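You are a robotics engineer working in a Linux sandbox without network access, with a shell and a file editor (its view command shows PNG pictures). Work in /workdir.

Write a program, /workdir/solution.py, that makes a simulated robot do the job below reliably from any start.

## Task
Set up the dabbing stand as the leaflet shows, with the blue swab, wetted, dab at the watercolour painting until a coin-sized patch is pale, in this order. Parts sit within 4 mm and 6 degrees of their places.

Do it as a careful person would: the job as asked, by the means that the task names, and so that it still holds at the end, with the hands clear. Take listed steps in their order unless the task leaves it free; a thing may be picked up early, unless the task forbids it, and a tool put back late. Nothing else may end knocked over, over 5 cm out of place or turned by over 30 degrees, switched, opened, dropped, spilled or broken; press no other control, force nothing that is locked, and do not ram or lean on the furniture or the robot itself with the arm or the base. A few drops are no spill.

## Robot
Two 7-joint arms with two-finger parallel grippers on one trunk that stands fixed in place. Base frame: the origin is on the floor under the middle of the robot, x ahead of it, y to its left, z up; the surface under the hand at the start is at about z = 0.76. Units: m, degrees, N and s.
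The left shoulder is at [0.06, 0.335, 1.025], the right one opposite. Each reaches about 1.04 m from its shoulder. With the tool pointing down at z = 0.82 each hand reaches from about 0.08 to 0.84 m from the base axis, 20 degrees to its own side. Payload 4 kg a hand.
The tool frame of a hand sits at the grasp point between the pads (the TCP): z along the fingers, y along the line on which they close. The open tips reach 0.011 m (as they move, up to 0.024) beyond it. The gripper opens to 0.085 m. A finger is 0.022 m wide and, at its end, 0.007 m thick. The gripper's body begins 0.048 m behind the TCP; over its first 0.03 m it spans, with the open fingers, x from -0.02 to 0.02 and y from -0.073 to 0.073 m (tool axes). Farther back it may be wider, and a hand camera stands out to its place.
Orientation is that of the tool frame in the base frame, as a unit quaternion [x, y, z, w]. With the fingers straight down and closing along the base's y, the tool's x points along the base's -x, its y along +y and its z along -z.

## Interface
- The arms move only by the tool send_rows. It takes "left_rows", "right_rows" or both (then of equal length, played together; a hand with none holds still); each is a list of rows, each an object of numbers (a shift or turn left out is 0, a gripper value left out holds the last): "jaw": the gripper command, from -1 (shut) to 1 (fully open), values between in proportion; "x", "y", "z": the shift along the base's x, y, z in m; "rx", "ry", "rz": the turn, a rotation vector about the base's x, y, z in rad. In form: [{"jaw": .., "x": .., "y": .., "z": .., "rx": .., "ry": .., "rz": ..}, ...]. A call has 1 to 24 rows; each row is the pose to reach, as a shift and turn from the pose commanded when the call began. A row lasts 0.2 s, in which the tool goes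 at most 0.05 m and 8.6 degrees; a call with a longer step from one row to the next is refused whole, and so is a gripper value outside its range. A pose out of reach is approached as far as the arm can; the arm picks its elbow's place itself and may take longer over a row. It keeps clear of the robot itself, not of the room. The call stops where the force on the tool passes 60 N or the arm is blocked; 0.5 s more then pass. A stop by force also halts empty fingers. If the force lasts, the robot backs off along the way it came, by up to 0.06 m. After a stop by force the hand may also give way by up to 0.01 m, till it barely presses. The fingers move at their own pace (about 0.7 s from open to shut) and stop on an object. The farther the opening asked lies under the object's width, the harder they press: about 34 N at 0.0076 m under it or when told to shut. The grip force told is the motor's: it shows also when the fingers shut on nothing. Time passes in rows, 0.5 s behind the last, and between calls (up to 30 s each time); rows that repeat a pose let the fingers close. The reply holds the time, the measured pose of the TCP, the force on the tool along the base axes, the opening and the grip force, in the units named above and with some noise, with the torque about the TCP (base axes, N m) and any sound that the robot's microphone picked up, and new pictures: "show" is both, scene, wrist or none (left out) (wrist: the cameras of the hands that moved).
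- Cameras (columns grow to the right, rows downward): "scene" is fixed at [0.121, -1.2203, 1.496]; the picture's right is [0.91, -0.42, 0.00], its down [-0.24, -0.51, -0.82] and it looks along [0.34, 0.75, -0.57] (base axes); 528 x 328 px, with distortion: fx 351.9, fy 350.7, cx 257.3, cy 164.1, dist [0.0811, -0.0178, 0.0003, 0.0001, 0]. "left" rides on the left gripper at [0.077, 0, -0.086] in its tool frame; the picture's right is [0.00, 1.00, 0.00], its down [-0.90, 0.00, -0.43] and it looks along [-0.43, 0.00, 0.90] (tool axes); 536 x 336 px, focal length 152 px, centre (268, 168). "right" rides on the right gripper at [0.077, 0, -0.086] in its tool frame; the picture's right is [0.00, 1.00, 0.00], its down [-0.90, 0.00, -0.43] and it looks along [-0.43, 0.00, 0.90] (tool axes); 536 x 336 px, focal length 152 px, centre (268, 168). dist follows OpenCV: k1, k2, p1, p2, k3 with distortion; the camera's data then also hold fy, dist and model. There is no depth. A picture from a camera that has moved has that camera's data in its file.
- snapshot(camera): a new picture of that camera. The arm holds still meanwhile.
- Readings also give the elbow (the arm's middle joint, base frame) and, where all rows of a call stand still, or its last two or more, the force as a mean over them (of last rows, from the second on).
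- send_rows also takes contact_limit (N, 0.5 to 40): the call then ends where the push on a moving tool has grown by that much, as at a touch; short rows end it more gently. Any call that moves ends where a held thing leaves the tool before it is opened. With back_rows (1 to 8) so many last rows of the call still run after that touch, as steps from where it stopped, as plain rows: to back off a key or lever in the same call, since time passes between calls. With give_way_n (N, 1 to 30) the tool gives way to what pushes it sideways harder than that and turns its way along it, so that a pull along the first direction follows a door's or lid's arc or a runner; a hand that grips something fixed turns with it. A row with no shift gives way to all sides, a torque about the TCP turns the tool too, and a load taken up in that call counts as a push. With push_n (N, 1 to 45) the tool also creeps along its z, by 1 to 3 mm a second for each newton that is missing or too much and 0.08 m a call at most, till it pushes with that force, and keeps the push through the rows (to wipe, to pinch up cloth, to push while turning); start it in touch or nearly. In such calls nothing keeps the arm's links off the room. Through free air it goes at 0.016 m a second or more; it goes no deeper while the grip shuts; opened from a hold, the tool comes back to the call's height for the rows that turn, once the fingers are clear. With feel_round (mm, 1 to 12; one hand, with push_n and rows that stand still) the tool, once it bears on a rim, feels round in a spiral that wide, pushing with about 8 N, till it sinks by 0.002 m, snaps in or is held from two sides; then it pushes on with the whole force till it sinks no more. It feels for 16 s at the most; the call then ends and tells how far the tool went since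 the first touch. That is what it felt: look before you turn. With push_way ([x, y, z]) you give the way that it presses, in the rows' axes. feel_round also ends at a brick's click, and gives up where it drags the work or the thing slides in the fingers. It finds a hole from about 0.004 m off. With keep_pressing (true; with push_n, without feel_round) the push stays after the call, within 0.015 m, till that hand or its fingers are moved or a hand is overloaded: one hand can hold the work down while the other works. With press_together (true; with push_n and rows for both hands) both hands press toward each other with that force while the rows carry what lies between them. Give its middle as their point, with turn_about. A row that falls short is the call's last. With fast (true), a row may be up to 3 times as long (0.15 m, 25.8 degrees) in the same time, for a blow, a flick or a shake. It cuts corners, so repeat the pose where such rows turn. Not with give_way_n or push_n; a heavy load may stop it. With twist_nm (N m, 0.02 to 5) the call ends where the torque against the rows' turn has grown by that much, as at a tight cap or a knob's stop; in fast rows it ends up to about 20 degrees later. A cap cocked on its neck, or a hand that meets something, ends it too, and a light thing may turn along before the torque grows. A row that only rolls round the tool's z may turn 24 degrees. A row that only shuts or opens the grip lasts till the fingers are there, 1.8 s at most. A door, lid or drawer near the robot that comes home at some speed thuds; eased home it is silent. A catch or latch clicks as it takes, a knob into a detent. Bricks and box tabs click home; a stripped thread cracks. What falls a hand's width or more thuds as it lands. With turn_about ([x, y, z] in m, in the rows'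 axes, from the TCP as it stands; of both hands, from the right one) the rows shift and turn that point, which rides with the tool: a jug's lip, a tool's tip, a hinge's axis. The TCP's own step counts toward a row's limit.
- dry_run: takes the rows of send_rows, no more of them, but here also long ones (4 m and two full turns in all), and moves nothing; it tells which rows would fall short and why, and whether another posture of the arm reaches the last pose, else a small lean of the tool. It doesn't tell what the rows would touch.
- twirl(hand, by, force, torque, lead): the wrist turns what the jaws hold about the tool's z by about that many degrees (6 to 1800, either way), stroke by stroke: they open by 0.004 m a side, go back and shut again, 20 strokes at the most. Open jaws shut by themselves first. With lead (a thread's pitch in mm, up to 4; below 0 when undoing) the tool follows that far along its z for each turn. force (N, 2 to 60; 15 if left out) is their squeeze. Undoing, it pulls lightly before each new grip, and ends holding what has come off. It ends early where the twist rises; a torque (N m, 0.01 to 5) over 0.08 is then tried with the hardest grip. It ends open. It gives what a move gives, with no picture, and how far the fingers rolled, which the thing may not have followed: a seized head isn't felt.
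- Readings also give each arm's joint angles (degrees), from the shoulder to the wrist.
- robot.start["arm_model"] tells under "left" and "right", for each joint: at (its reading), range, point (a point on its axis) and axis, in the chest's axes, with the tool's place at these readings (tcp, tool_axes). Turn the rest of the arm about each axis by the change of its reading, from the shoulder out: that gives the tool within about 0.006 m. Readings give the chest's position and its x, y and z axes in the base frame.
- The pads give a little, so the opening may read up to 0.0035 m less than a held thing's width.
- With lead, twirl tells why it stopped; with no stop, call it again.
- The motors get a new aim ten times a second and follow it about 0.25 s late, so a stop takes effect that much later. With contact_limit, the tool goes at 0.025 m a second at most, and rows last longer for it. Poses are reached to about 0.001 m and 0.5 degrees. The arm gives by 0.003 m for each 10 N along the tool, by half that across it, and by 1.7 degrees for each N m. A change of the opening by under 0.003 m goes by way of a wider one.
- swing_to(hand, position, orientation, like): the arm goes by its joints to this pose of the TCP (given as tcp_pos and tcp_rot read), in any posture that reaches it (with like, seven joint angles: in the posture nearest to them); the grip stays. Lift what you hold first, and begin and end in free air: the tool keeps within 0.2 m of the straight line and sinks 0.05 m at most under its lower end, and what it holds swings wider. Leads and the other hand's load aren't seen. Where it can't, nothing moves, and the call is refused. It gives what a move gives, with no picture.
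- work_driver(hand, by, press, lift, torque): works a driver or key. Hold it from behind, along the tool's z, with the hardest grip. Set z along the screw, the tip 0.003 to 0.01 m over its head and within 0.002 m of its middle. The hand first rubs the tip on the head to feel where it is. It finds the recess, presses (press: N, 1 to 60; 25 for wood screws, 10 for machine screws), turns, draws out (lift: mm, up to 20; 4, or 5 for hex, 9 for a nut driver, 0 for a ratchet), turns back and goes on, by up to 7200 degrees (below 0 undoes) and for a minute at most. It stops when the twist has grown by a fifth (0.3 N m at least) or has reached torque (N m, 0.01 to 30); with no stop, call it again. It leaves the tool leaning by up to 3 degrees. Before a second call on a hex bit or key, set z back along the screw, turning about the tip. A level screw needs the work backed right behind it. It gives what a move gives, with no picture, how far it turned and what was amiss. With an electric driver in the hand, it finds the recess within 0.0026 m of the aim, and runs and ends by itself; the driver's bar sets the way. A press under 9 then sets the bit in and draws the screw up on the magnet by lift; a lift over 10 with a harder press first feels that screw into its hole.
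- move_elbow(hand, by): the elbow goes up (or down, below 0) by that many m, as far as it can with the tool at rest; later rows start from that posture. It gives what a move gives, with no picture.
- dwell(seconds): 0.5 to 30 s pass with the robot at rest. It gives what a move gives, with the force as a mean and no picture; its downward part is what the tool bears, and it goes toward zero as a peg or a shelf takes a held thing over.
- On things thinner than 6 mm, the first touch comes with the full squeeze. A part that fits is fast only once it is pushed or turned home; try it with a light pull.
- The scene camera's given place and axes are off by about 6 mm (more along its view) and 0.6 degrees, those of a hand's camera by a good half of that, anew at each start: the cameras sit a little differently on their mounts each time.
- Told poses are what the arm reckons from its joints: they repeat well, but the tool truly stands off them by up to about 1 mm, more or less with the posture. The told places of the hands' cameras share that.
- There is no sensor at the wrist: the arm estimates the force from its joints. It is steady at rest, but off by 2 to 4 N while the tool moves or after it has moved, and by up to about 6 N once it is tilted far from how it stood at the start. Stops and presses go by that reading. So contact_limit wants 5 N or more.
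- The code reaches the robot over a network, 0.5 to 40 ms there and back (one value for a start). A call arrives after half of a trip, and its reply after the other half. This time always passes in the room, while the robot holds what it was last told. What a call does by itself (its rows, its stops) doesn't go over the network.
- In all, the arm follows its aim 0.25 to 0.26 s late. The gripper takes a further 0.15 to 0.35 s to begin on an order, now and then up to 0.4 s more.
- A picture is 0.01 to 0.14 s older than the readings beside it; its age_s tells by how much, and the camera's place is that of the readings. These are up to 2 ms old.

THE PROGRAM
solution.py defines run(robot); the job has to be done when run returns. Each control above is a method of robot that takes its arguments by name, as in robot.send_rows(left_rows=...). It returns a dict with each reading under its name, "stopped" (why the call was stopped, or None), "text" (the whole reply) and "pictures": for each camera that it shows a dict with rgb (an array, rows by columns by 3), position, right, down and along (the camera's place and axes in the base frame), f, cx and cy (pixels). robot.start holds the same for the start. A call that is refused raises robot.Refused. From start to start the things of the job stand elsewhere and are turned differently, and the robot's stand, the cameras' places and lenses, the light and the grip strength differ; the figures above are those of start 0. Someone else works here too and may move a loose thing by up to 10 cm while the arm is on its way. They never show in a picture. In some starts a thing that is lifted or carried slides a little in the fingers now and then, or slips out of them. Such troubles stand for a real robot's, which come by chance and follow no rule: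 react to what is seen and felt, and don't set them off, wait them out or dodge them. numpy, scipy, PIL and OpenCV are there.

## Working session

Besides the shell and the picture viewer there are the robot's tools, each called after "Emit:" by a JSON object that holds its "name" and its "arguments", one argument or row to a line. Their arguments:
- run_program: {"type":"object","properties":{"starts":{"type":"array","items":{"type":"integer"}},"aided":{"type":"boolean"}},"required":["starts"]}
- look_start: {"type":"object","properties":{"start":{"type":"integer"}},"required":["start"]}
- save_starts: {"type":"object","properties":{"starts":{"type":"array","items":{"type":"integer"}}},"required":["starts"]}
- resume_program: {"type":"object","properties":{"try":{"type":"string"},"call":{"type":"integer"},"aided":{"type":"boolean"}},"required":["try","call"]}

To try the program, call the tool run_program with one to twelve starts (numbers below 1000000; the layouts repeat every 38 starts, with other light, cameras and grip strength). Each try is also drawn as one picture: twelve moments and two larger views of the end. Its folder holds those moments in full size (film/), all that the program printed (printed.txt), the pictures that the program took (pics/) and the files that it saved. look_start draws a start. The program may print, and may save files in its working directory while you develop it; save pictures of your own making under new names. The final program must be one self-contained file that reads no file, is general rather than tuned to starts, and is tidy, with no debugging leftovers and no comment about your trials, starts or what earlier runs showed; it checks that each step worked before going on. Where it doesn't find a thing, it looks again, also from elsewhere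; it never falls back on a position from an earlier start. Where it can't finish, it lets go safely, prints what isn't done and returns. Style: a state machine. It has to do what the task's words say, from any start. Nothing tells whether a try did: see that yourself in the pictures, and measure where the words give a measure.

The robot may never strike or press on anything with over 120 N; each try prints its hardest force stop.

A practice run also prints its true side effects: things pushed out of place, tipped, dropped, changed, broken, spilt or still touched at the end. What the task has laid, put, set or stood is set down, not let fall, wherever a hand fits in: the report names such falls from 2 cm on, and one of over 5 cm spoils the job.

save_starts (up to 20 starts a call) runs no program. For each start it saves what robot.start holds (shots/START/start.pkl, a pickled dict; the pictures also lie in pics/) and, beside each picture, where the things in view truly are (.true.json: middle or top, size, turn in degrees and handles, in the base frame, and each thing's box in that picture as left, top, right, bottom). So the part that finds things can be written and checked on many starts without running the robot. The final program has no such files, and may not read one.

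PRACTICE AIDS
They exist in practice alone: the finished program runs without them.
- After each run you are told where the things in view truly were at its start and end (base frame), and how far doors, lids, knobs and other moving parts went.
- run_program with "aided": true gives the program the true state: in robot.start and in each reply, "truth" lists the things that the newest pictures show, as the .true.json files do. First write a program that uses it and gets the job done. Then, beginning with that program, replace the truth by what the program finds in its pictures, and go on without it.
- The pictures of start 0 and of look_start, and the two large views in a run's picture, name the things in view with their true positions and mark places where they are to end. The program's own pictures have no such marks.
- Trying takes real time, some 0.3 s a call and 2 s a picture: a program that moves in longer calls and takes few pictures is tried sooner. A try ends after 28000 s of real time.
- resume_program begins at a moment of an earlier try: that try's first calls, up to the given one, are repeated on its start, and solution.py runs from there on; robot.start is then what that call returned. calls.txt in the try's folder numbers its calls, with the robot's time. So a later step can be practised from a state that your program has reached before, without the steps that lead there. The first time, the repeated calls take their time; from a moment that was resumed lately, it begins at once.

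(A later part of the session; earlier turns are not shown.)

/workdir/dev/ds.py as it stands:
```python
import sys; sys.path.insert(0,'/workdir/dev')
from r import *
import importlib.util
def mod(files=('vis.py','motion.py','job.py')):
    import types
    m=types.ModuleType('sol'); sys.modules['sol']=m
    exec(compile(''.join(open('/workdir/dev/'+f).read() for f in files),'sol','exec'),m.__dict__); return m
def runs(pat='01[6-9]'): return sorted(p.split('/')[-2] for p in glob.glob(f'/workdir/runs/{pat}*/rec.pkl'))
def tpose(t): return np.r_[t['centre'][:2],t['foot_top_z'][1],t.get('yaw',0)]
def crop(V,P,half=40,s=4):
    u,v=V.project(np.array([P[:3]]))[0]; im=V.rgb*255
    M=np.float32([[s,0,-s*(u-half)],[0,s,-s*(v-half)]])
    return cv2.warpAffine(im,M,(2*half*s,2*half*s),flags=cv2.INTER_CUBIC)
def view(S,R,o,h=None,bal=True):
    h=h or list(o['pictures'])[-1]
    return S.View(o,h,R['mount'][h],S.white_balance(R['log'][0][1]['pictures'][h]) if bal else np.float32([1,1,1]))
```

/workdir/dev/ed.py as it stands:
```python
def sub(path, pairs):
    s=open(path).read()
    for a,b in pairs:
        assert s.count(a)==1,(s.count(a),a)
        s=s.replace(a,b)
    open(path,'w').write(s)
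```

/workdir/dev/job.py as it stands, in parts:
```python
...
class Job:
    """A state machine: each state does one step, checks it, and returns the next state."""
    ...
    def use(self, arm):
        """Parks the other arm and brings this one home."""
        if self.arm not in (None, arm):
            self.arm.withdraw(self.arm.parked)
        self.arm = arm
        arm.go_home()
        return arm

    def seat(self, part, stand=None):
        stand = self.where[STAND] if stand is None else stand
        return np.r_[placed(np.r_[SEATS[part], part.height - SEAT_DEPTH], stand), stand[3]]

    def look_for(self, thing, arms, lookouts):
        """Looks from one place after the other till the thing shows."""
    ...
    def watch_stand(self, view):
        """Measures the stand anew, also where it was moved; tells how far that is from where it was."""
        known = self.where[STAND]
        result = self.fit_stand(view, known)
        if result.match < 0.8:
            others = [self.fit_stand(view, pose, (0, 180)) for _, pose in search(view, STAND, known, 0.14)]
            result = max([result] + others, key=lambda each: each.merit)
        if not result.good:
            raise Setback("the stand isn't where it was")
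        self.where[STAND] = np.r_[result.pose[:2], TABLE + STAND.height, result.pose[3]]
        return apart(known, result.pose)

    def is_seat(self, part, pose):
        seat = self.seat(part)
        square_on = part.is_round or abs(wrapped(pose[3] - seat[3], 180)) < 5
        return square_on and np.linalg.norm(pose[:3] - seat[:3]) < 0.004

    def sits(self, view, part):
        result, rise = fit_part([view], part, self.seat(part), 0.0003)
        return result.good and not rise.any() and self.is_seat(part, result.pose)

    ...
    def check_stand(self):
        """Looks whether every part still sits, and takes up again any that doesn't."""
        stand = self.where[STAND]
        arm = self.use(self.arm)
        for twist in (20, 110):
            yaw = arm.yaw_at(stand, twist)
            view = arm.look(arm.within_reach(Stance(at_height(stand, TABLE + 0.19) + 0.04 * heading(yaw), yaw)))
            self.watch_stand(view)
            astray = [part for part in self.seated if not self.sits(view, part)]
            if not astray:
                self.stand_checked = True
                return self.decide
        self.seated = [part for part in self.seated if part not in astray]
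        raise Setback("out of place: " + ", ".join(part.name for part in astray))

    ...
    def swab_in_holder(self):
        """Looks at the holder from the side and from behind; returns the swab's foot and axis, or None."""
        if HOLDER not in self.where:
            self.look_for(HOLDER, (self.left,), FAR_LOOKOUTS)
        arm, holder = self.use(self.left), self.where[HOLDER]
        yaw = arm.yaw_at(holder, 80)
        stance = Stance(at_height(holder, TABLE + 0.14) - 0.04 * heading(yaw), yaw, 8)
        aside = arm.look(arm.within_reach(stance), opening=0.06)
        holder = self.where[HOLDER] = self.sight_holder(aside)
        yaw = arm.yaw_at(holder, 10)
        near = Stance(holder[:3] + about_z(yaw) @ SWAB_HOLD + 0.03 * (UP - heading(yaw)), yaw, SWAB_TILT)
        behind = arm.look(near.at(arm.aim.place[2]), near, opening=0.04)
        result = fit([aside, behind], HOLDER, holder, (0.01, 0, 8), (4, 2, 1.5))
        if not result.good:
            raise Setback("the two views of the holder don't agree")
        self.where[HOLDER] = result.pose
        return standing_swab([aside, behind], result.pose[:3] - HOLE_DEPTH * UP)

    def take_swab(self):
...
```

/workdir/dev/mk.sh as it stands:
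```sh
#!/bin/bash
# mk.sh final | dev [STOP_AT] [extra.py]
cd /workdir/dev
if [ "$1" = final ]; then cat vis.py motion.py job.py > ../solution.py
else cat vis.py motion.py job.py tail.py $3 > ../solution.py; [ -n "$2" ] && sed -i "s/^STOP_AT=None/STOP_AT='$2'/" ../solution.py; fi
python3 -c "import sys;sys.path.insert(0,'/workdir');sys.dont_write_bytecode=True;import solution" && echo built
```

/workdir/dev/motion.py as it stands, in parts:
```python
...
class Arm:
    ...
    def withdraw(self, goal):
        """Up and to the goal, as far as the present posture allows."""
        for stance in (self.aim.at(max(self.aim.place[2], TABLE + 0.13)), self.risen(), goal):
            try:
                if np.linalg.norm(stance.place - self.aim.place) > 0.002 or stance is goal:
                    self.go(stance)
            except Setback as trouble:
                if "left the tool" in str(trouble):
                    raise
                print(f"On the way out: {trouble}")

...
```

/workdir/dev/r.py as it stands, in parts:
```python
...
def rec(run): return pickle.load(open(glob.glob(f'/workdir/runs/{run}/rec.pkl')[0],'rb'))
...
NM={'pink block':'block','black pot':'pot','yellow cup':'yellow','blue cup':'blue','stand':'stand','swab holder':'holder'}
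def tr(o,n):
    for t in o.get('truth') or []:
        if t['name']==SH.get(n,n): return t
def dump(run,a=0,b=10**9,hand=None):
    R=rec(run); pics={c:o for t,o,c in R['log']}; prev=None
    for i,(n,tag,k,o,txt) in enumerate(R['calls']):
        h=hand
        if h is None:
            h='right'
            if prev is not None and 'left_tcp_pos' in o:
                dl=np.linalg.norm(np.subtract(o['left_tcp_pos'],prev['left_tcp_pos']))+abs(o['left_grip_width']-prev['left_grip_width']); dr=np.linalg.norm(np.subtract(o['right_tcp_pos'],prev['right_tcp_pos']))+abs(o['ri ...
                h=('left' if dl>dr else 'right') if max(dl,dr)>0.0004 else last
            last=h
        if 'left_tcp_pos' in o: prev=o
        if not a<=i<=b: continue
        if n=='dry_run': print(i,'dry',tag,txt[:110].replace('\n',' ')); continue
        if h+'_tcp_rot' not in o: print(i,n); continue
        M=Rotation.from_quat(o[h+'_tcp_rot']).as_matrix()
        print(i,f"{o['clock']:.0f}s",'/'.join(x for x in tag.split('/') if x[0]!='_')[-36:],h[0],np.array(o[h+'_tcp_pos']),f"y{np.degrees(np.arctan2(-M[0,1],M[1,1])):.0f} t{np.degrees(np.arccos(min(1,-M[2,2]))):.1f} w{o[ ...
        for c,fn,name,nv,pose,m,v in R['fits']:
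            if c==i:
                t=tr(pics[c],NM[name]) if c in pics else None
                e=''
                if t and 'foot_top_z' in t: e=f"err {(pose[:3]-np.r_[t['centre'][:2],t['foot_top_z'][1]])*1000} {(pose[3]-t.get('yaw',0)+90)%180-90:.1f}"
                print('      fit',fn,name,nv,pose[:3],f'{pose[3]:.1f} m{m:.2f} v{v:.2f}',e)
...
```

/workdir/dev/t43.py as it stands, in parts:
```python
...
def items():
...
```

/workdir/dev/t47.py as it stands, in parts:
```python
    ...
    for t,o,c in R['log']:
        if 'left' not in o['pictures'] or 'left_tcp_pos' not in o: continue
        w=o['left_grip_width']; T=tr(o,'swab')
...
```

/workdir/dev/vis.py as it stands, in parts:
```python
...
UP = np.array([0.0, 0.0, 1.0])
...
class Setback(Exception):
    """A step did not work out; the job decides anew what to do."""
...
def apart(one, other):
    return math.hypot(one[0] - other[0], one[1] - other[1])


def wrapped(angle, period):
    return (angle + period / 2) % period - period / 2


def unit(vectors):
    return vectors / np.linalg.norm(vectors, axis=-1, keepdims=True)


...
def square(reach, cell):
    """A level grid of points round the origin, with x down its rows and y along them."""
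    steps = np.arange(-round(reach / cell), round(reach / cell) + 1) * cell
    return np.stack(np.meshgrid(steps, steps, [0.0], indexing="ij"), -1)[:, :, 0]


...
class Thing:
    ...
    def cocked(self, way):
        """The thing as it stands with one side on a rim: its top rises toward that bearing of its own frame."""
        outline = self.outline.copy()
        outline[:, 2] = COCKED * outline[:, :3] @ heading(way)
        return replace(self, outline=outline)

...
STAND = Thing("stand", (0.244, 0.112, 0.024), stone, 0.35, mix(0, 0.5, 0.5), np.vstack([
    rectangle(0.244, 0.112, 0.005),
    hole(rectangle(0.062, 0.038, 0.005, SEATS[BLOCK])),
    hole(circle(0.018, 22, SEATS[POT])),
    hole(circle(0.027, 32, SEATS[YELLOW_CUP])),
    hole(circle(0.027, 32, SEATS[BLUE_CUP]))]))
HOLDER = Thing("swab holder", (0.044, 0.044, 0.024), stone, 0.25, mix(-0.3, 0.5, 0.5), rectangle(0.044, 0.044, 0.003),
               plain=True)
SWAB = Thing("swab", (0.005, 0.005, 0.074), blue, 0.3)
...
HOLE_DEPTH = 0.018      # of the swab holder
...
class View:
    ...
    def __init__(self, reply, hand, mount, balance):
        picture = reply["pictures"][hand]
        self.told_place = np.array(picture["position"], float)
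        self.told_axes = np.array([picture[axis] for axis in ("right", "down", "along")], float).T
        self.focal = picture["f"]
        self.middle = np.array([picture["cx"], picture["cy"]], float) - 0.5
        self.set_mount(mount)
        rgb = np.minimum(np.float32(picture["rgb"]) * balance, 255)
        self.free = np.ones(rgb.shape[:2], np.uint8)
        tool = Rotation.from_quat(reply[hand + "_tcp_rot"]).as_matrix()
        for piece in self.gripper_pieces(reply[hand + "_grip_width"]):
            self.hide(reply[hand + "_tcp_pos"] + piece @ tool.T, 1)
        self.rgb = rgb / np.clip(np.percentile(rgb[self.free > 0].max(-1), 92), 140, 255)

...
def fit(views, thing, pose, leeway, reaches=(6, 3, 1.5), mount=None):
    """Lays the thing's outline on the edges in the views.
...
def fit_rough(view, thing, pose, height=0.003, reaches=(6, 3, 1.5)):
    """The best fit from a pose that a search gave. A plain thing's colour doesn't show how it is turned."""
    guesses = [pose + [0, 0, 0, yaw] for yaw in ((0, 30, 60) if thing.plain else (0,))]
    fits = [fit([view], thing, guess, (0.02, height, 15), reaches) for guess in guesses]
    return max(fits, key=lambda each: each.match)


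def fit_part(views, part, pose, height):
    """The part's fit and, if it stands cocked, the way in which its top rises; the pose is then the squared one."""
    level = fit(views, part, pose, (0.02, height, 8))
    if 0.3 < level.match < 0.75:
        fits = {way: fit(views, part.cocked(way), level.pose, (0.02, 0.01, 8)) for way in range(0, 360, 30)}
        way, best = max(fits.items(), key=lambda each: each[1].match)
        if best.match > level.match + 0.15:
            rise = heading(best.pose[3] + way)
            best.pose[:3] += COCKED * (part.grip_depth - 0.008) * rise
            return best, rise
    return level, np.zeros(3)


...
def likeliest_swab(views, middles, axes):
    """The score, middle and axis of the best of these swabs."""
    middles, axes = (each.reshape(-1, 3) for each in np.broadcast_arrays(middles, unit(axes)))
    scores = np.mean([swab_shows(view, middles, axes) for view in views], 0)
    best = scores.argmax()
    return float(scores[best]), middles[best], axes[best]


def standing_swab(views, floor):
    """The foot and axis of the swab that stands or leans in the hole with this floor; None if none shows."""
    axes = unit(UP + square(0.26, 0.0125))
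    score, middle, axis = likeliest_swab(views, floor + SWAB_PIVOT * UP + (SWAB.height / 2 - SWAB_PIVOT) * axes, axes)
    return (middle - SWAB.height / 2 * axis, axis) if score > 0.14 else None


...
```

```bash
cd /workdir/dev; cat > t62.py <<'E'
from ds import *
from collections import defaultdict
S=mod()
def fit_part(views, part, pose, height, reaches):
    level = S.fit(views, part, pose, (0.02, height, 8), reaches)
    if 0.3 < level.match < 0.75:
        fits = {way: S.fit(views, part.cocked(way), level.pose, (0.02, 0.01, 8), reaches) for way in range(0, 360, 30)}
        way, best = max(fits.items(), key=lambda each: each[1].match)
        if best.match > level.match + 0.15: return best, True
    return level, False
J=S.Job.__new__(S.Job)
res=defaultdict(list)
for run in runs('0[12]*'):
    try: R=rec(run)
    except Exception: continue
    if 'mount' not in R or 'fits' not in R: continue
    pics={c:o for t,o,c in R['log']}
    done=set(); stand=None
    for c,fn,name,nv,pose,m,v in R['fits']:
        if name=='stand' and m>0.75 and fn in('fit_stand','calibrate'):
            t=tr(pics[c],'stand') if c in pics else None
            if t and abs(S.wrapped(pose[3]-t['yaw'],360))<10 : stand=np.r_[pose[:2],0.784,pose[3]]
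            elif t and m>0.95 and abs(S.wrapped(pose[3]-t['yaw'],180))<10: stand=np.r_[pose[:2],0.784,pose[3]]
        tag=R['calls'][c][1]
        if name=='stand' or nv!=1 or (c,name) in done or c not in pics or stand is None: continue
        if not(fn in('fit_part','sits') and ('check_stand' in tag or 'seat_part' in tag)): continue
        done.add((c,name)); t=tr(pics[c],NM[name])
        if not t or 'foot_top_z' not in t: continue
        part=[p for p in S.SEATS if p.name==name][0]
        J.where={S.STAND:stand}; seat=J.seat(part); V=view(S,R,pics[c])
        true=t['tilt']<2 and abs(t['foot_top_z'][0]-0.772)<0.002
        out=[]
        for re in((6,3,1.5),(3,1.5),(2.5,1.5),(2,1.5)):
            f,ck=fit_part([V],part,seat,0.0003,re)
            ok=f.good and not ck and J.is_seat(part,f.pose); res[re,true].append(ok); out.append(f'{int(ok)}{"c" if ck else ""} m{f.match:.2f} d{1000*S.apart(f.pose,seat):.1f}')
        if not true or any(o[0]=='0' for o in out): print(run,c,name,'TRUE' if true else f"NOT tilt{t['tilt']} {t['foot_top_z']}",' | '.join(out))
for k,v in res.items(): print(k,sum(v),len(v))
E
timeout 560 python3 t62.py | tail -50
```

```text
019_start3 131 blue cup TRUE 0 m0.88 d4.1 | 0 m0.89 d4.1 | 0 m0.89 d4.1 | 0 m0.12 d1.3
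019_start3 148 blue cup TRUE 0 m0.84 d4.4 | 0 m0.84 d4.4 | 0 m0.84 d4.4 | 0 m0.20 d1.3
019_start3 182 blue cup TRUE 0 m0.82 d4.2 | 0 m0.84 d4.2 | 0 m0.84 d4.1 | 0 m0.12 d1.2
023_start13 78 yellow cup NOT tilt9 [0.771, 0.825] 0c m0.98 d8.1 | 0c m0.98 d8.0 | 0c m0.98 d8.2 | 0 m0.09 d0.7
023_start16 301 pink block TRUE 0c m1.00 d4.8 | 0c m1.00 d5.2 | 1 m0.75 d1.0 | 0c m1.00 d5.2
023_start21 63 black pot TRUE 0 m0.95 d4.3 | 0 m0.95 d4.3 | 0 m1.00 d4.5 | 0 m0.93 d4.3
024_start1046 110 pink block TRUE 0 m0.78 d4.2 | 0c m1.00 d7.9 | 0c m1.00 d6.5 | 0c m1.00 d6.7
024_start1048 103 pink block TRUE 0c m0.98 d2.9 | 1 m0.80 d0.9 | 1 m0.80 d0.9 | 1 m0.80 d0.9
025_start1053 307 pink block TRUE 1 m0.81 d2.7 | 1 m0.80 d3.7 | 0c m1.00 d8.0 | 0c m0.98 d5.6
025_start1054 295 pink block TRUE 1 m0.75 d3.0 | 0c m0.98 d8.7 | 0c m1.00 d9.5 | 0c m1.00 d9.8
025_start1057 297 pink block TRUE 0c m0.91 d0.5 | 1 m0.80 d1.1 | 1 m0.80 d1.1 | 1 m0.83 d1.1
025_start1057 297 blue cup TRUE 0c m0.89 d0.6 | 0c m0.91 d8.0 | 0c m0.93 d7.6 | 0c m0.91 d0.6
026_start1066 44 pink block TRUE 0 m1.00 d2.8 | 0 m1.00 d2.8 | 0 m1.00 d2.8 | 0 m1.00 d2.8
026_start1077 47 pink block TRUE 0 m1.00 d3.1 | 0 m1.00 d3.1 | 0 m1.00 d3.2 | 0 m1.00 d3.2
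026_start1077 73 black pot TRUE 0 m1.00 d6.2 | 0c m1.00 d5.0 | 0 m0.30 d4.1 | 0 m0.17 d2.3
026_start1077 306 pink block TRUE 0c m0.98 d3.8 | 1 m0.86 d0.9 | 1 m0.88 d0.9 | 1 m0.86 d0.9
028_start5015 44 pink block TRUE 0 m1.00 d2.8 | 0 m1.00 d2.8 | 0 m1.00 d2.8 | 0 m1.00 d2.9
028_start5018 172 pink block TRUE 0c m1.00 d3.6 | 0c m1.00 d5.7 | 0c m1.00 d5.7 | 0c m1.00 d5.9
028_start5027 97 blue cup TRUE 1 m0.70 d0.4 | 1 m0.70 d0.4 | 0c m0.88 d24.5 | 1 m0.70 d0.4
028_start5027 102 pink block TRUE 0c m0.92 d1.4 | 1 m0.95 d0.9 | 1 m0.95 d0.9 | 1 m0.95 d0.8
((6, 3, 1.5), True) 717 733
((3, 1.5), True) 720 733
((2.5, 1.5), True) 719 733
((2, 1.5), True) 719 733
((6, 3, 1.5), False) 0 1
((3, 1.5), False) 0 1
((2.5, 1.5), False) 0 1
((2, 1.5), False) 0 1
```

```bash
cd /workdir/dev; sed -i 's/for re in((6,3,1.5),(3,1.5),(2.5,1.5),(2,1.5)):/for re in((6,3,1.5),(3,1.5)):/; s/fit_part(\[V\],part,seat,0.0003,re)/fit_part([V],part,seat,0,re)/' t62.py; timeout 560 python3 t62.py | tail -30
```

```text
019_start3 131 blue cup TRUE 0 m0.88 d4.1 | 0 m0.89 d4.1
019_start3 148 blue cup TRUE 0 m0.84 d4.4 | 0 m0.84 d4.4
019_start3 182 blue cup TRUE 0 m0.82 d4.2 | 0 m0.82 d4.2
023_start13 78 yellow cup NOT tilt9 [0.771, 0.825] 0c m0.98 d8.1 | 0c m0.98 d8.1
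023_start16 301 pink block TRUE 1 m0.75 d1.0 | 0c m1.00 d5.2
023_start21 63 black pot TRUE 0 m0.95 d4.3 | 0 m0.93 d4.3
024_start1046 110 pink block TRUE 0 m0.78 d4.2 | 0c m1.00 d6.4
025_start1054 295 pink block TRUE 1 m0.77 d3.0 | 0c m0.98 d9.0
025_start1057 103 pink block TRUE 0c m0.83 d1.1 | 1 m0.83 d1.1
025_start1057 297 pink block TRUE 0 m0.64 d6.2 | 1 m0.80 d1.1
025_start1057 297 blue cup TRUE 0c m0.91 d7.5 | 0c m0.91 d7.8
026_start1077 73 black pot TRUE 0 m1.00 d6.2 | 0c m1.00 d5.1
026_start1077 306 pink block TRUE 0c m0.98 d3.8 | 1 m0.86 d0.9
028_start5018 172 pink block TRUE 0c m1.00 d3.3 | 0c m1.00 d5.7
028_start5027 102 pink block TRUE 0c m0.98 d0.7 | 1 m0.95 d0.9
((6, 3, 1.5), True) 721 733
((3, 1.5), True) 723 733
((6, 3, 1.5), False) 0 1
((3, 1.5), False) 0 1
```

```bash
cd /workdir/dev; cat > t63.py <<'E'
from ds import *
for run in runs('0[12]*'):
    try: R=rec(run)
    except Exception: continue
    C=R['calls']
    for i,(n,tag,k,o,txt) in enumerate(C):
        if o.get('stopped') and 'left the tool' in o['stopped']:
            j=max(x for x in range(i) if 'grip' in C[x][1] and 'left_tcp_pos' in C[x][3])
            g=C[j][3]; h='left' if np.linalg.norm(np.subtract(o['left_tcp_pos'],g['left_tcp_pos']))>np.linalg.norm(np.subtract(o['right_tcp_pos'],g['right_tcp_pos'])) else 'right'
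            w=g[h+'_grip_width']; nm='swab' if w<0.01 else 'cup' if 0.045<w<0.056 else 'pot/block'
            if nm=='swab': continue
            d=np.subtract(o[h+'_tcp_pos'],g[h+'_tcp_pos'])
            after=''
            for t,p,c in R['log']:
                if c>i:
                    after=[(x['name'][:6],x['tilt'],x['foot_top_z'][0]) for x in p.get('truth') or [] if x['name'].endswith(' cup') and x['name'][:4] in('yell','blue')]; break
            print(run,i,tag[-22:],nm,'dz %.0f dxy %.0f'%(1000*d[2],1000*np.hypot(*d[:2])),'dt %.1f'%(o['clock']-g['clock']),after if nm=='cup' else '')
E
python3 t63.py
```

```text
019_start10 72 _run_code/seat_part/go cup dz 68 dxy 0 dt 2.0 [('yellow', 0, 0.766), ('blue w', 0, 0.766)]
024_start1026 92 _run_code/seat_part/go cup dz 69 dxy 0 dt 2.3 [('yellow', 0, 0.772), ('blue w', 0, 0.766)]
024_start1034 84 _run_code/seat_part/go cup dz 75 dxy 0 dt 2.1 [('yellow', 0, 0.76), ('blue w', 0, 0.766)]
025_start1053 72 _run_code/seat_part/go cup dz 76 dxy 0 dt 2.4 [('yellow', 0, 0.76), ('blue w', 0, 0.766)]
025_start1059 91 un_code/seat_part/look cup dz 68 dxy 22 dt 2.8 [('yellow', 0, 0.772), ('blue w', 6, 0.765)]
026_start1062 89 _run_code/seat_part/go cup dz 69 dxy 1 dt 2.0 [('yellow', 0, 0.772), ('blue w', 0, 0.766)]
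```

```bash
cd /workdir/dev; cp vis.py vis_027.py; cp job.py job_027.py; cp motion.py motion_027.py; cat > e10.py <<'E'
from ed import sub
sub('vis.py',[('''def fit_part(views, part, pose, height):''','''def reconcile(views, thing, pose):
    """The mean of the poses that the views give singly. Each view is shifted to agree with it.

    A camera's told place is off by a millimetre or so, more or less with the arm's posture.
    """
    fits = [fit([view], thing, pose, (0.01, 0, 8), (4, 2, 1.5)) for view in views]
    mean = np.mean([each.pose for each in fits], 0)
    if not all(each.good and apart(each.pose, mean) < 0.0035 for each in fits):
        raise Setback(f"the views of the {thing.name} don't agree")
    for view, each in zip(views, fits):
        view.place = view.place + mean[:3] - each.pose[:3]
    return mean


def fit_part(views, part, pose, height):''')])
sub('job.py',[('''        result = fit([aside, behind], HOLDER, holder, (0.01, 0, 8), (4, 2, 1.5))
        if not result.good:
            raise Setback("the two views of the holder don't agree")
        self.where[HOLDER] = result.pose
        return standing_swab([aside, behind], result.pose[:3] - HOLE_DEPTH * UP)
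''','''        holder = self.where[HOLDER] = reconcile([aside, behind], HOLDER, holder)
        return standing_swab([aside, behind], holder[:3] - HOLE_DEPTH * UP)
'''),
('''        if result.match < 0.8:
            raise Setback("the views of the stand don't agree")''','''        if result.match < 0.55:
            raise Setback("the views of the stand don't agree")'''),
('''fit_part([view], part, self.seat(part), 0.0003)''','''fit_part([view], part, self.seat(part), 0)'''),
('''        stand = self.where[STAND]
        arm = self.use(self.arm)
        for twist in (20, 110):
''','''        stand, astray = self.where[STAND], self.seated
        arm = self.use(self.arm)
        for twist in (20, 110, 170):
'''),
('''            astray = [part for part in self.seated if not self.sits(view, part)]''','''            astray = [part for part in astray if not self.sits(view, part)]'''),
])
E
python3 e10.py; cat > t64.py <<'E'
from ds import *
S=mod(); O=mod(('vis_027.py','motion_027.py','job_027.py'))
E=[]
for run in runs('02[2-8]'):
    R=rec(run)
    pics={c:o for t,o,c in R['log']}
    for c,fn,name,nv,pose,m,v in R['fits']:
        if fn=='swab_in_holder' and c in pics and c-1 in pics and tr(pics[c],'holder'):
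            T=tpose(tr(pics[c],'holder')); sw=tr(pics[c],'swab')
            A,B=view(S,R,pics[c-1]),view(S,R,pics[c])
            def sc(fl):
                axes = S.unit(S.UP + S.square(0.26, 0.0125))
                s,mid,ax=S.likeliest_swab([A,B], fl + S.SWAB_PIVOT * S.UP + (S.SWAB.height / 2 - S.SWAB_PIVOT) * axes, axes)
                return s,1000*S.apart(mid,sw['centre']) if sw else -1
            g=S.fit_rough(A,S.HOLDER,pose,0).pose
            old=sc(pose[:3]-S.HOLE_DEPTH*S.UP)
            try: p=S.reconcile([A,B],S.HOLDER,g)
            except S.Setback as e: print(run,c,e,m); continue
            new=sc(p[:3]-S.HOLE_DEPTH*S.UP)
            E.append((1000*S.apart(pose,T),1000*S.apart(p,T),*old,*new))
            if abs(new[0]-old[0])>0.06 or new[0]<0.3: print(run,c,np.round(E[-1],2))
E=np.array(E); print(len(E),np.median(E,0),E.max(0))
E
timeout 560 python3 t64.py
```

```text
025_start1054 115 [0.78 0.91 0.77 1.75 0.7  1.38]
025_start1055 119 [0.85 1.03 0.78 1.36 0.84 1.53]
025_start1058 119 [0.28 0.48 0.86 0.26 0.79 0.21]
028_start5015 136 [2.81 0.87 0.69 1.93 0.79 0.84]
028_start5015 142 [2.11 0.38 0.71 1.6  0.78 0.39]
028_start5015 148 [2.21 0.83 0.68 1.95 0.78 0.36]
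028_start5015 154 [2.11 0.65 0.72 1.64 0.81 0.51]
028_start5015 166 [3.53 1.11 0.63 2.66 0.77 0.59]
028_start5015 172 [2.58 0.83 0.67 1.89 0.79 0.45]
028_start5033 136 [0.63 0.86 0.28 2.56 0.3  2.45]
68 [0.8552 0.8563 0.7187 0.8404 0.7325 0.8457] [3.5336 2.4269 0.8582 2.6638 0.8419 2.4478]
```

```bash
cd /workdir/dev; ./mk.sh final; cp ../solution.py final_029.py; awk 'length>120' ../solution.py; python3 -m pyflakes ../solution.py 2>&1 | head; grep -n "pickle\|truth\|open(" ../solution.py; cat /workdir/runs/027_start5027/printed.txt
```

```text
built
python3.13: No module named pyflakes
seat_part: stopped in row 16 (left hand): the held thing left the tool; the commanded pose is now the measured one
The pink block has left the fingers.
The pink block sits in its recess.
The black pot sits in its recess.
The yellow cup sits in its recess.
The blue cup sits in its recess.
check_stand: it found no way there; nothing moved
The pale patch is 26 mm wide; 60% of its colour is gone.
The job is done.
```

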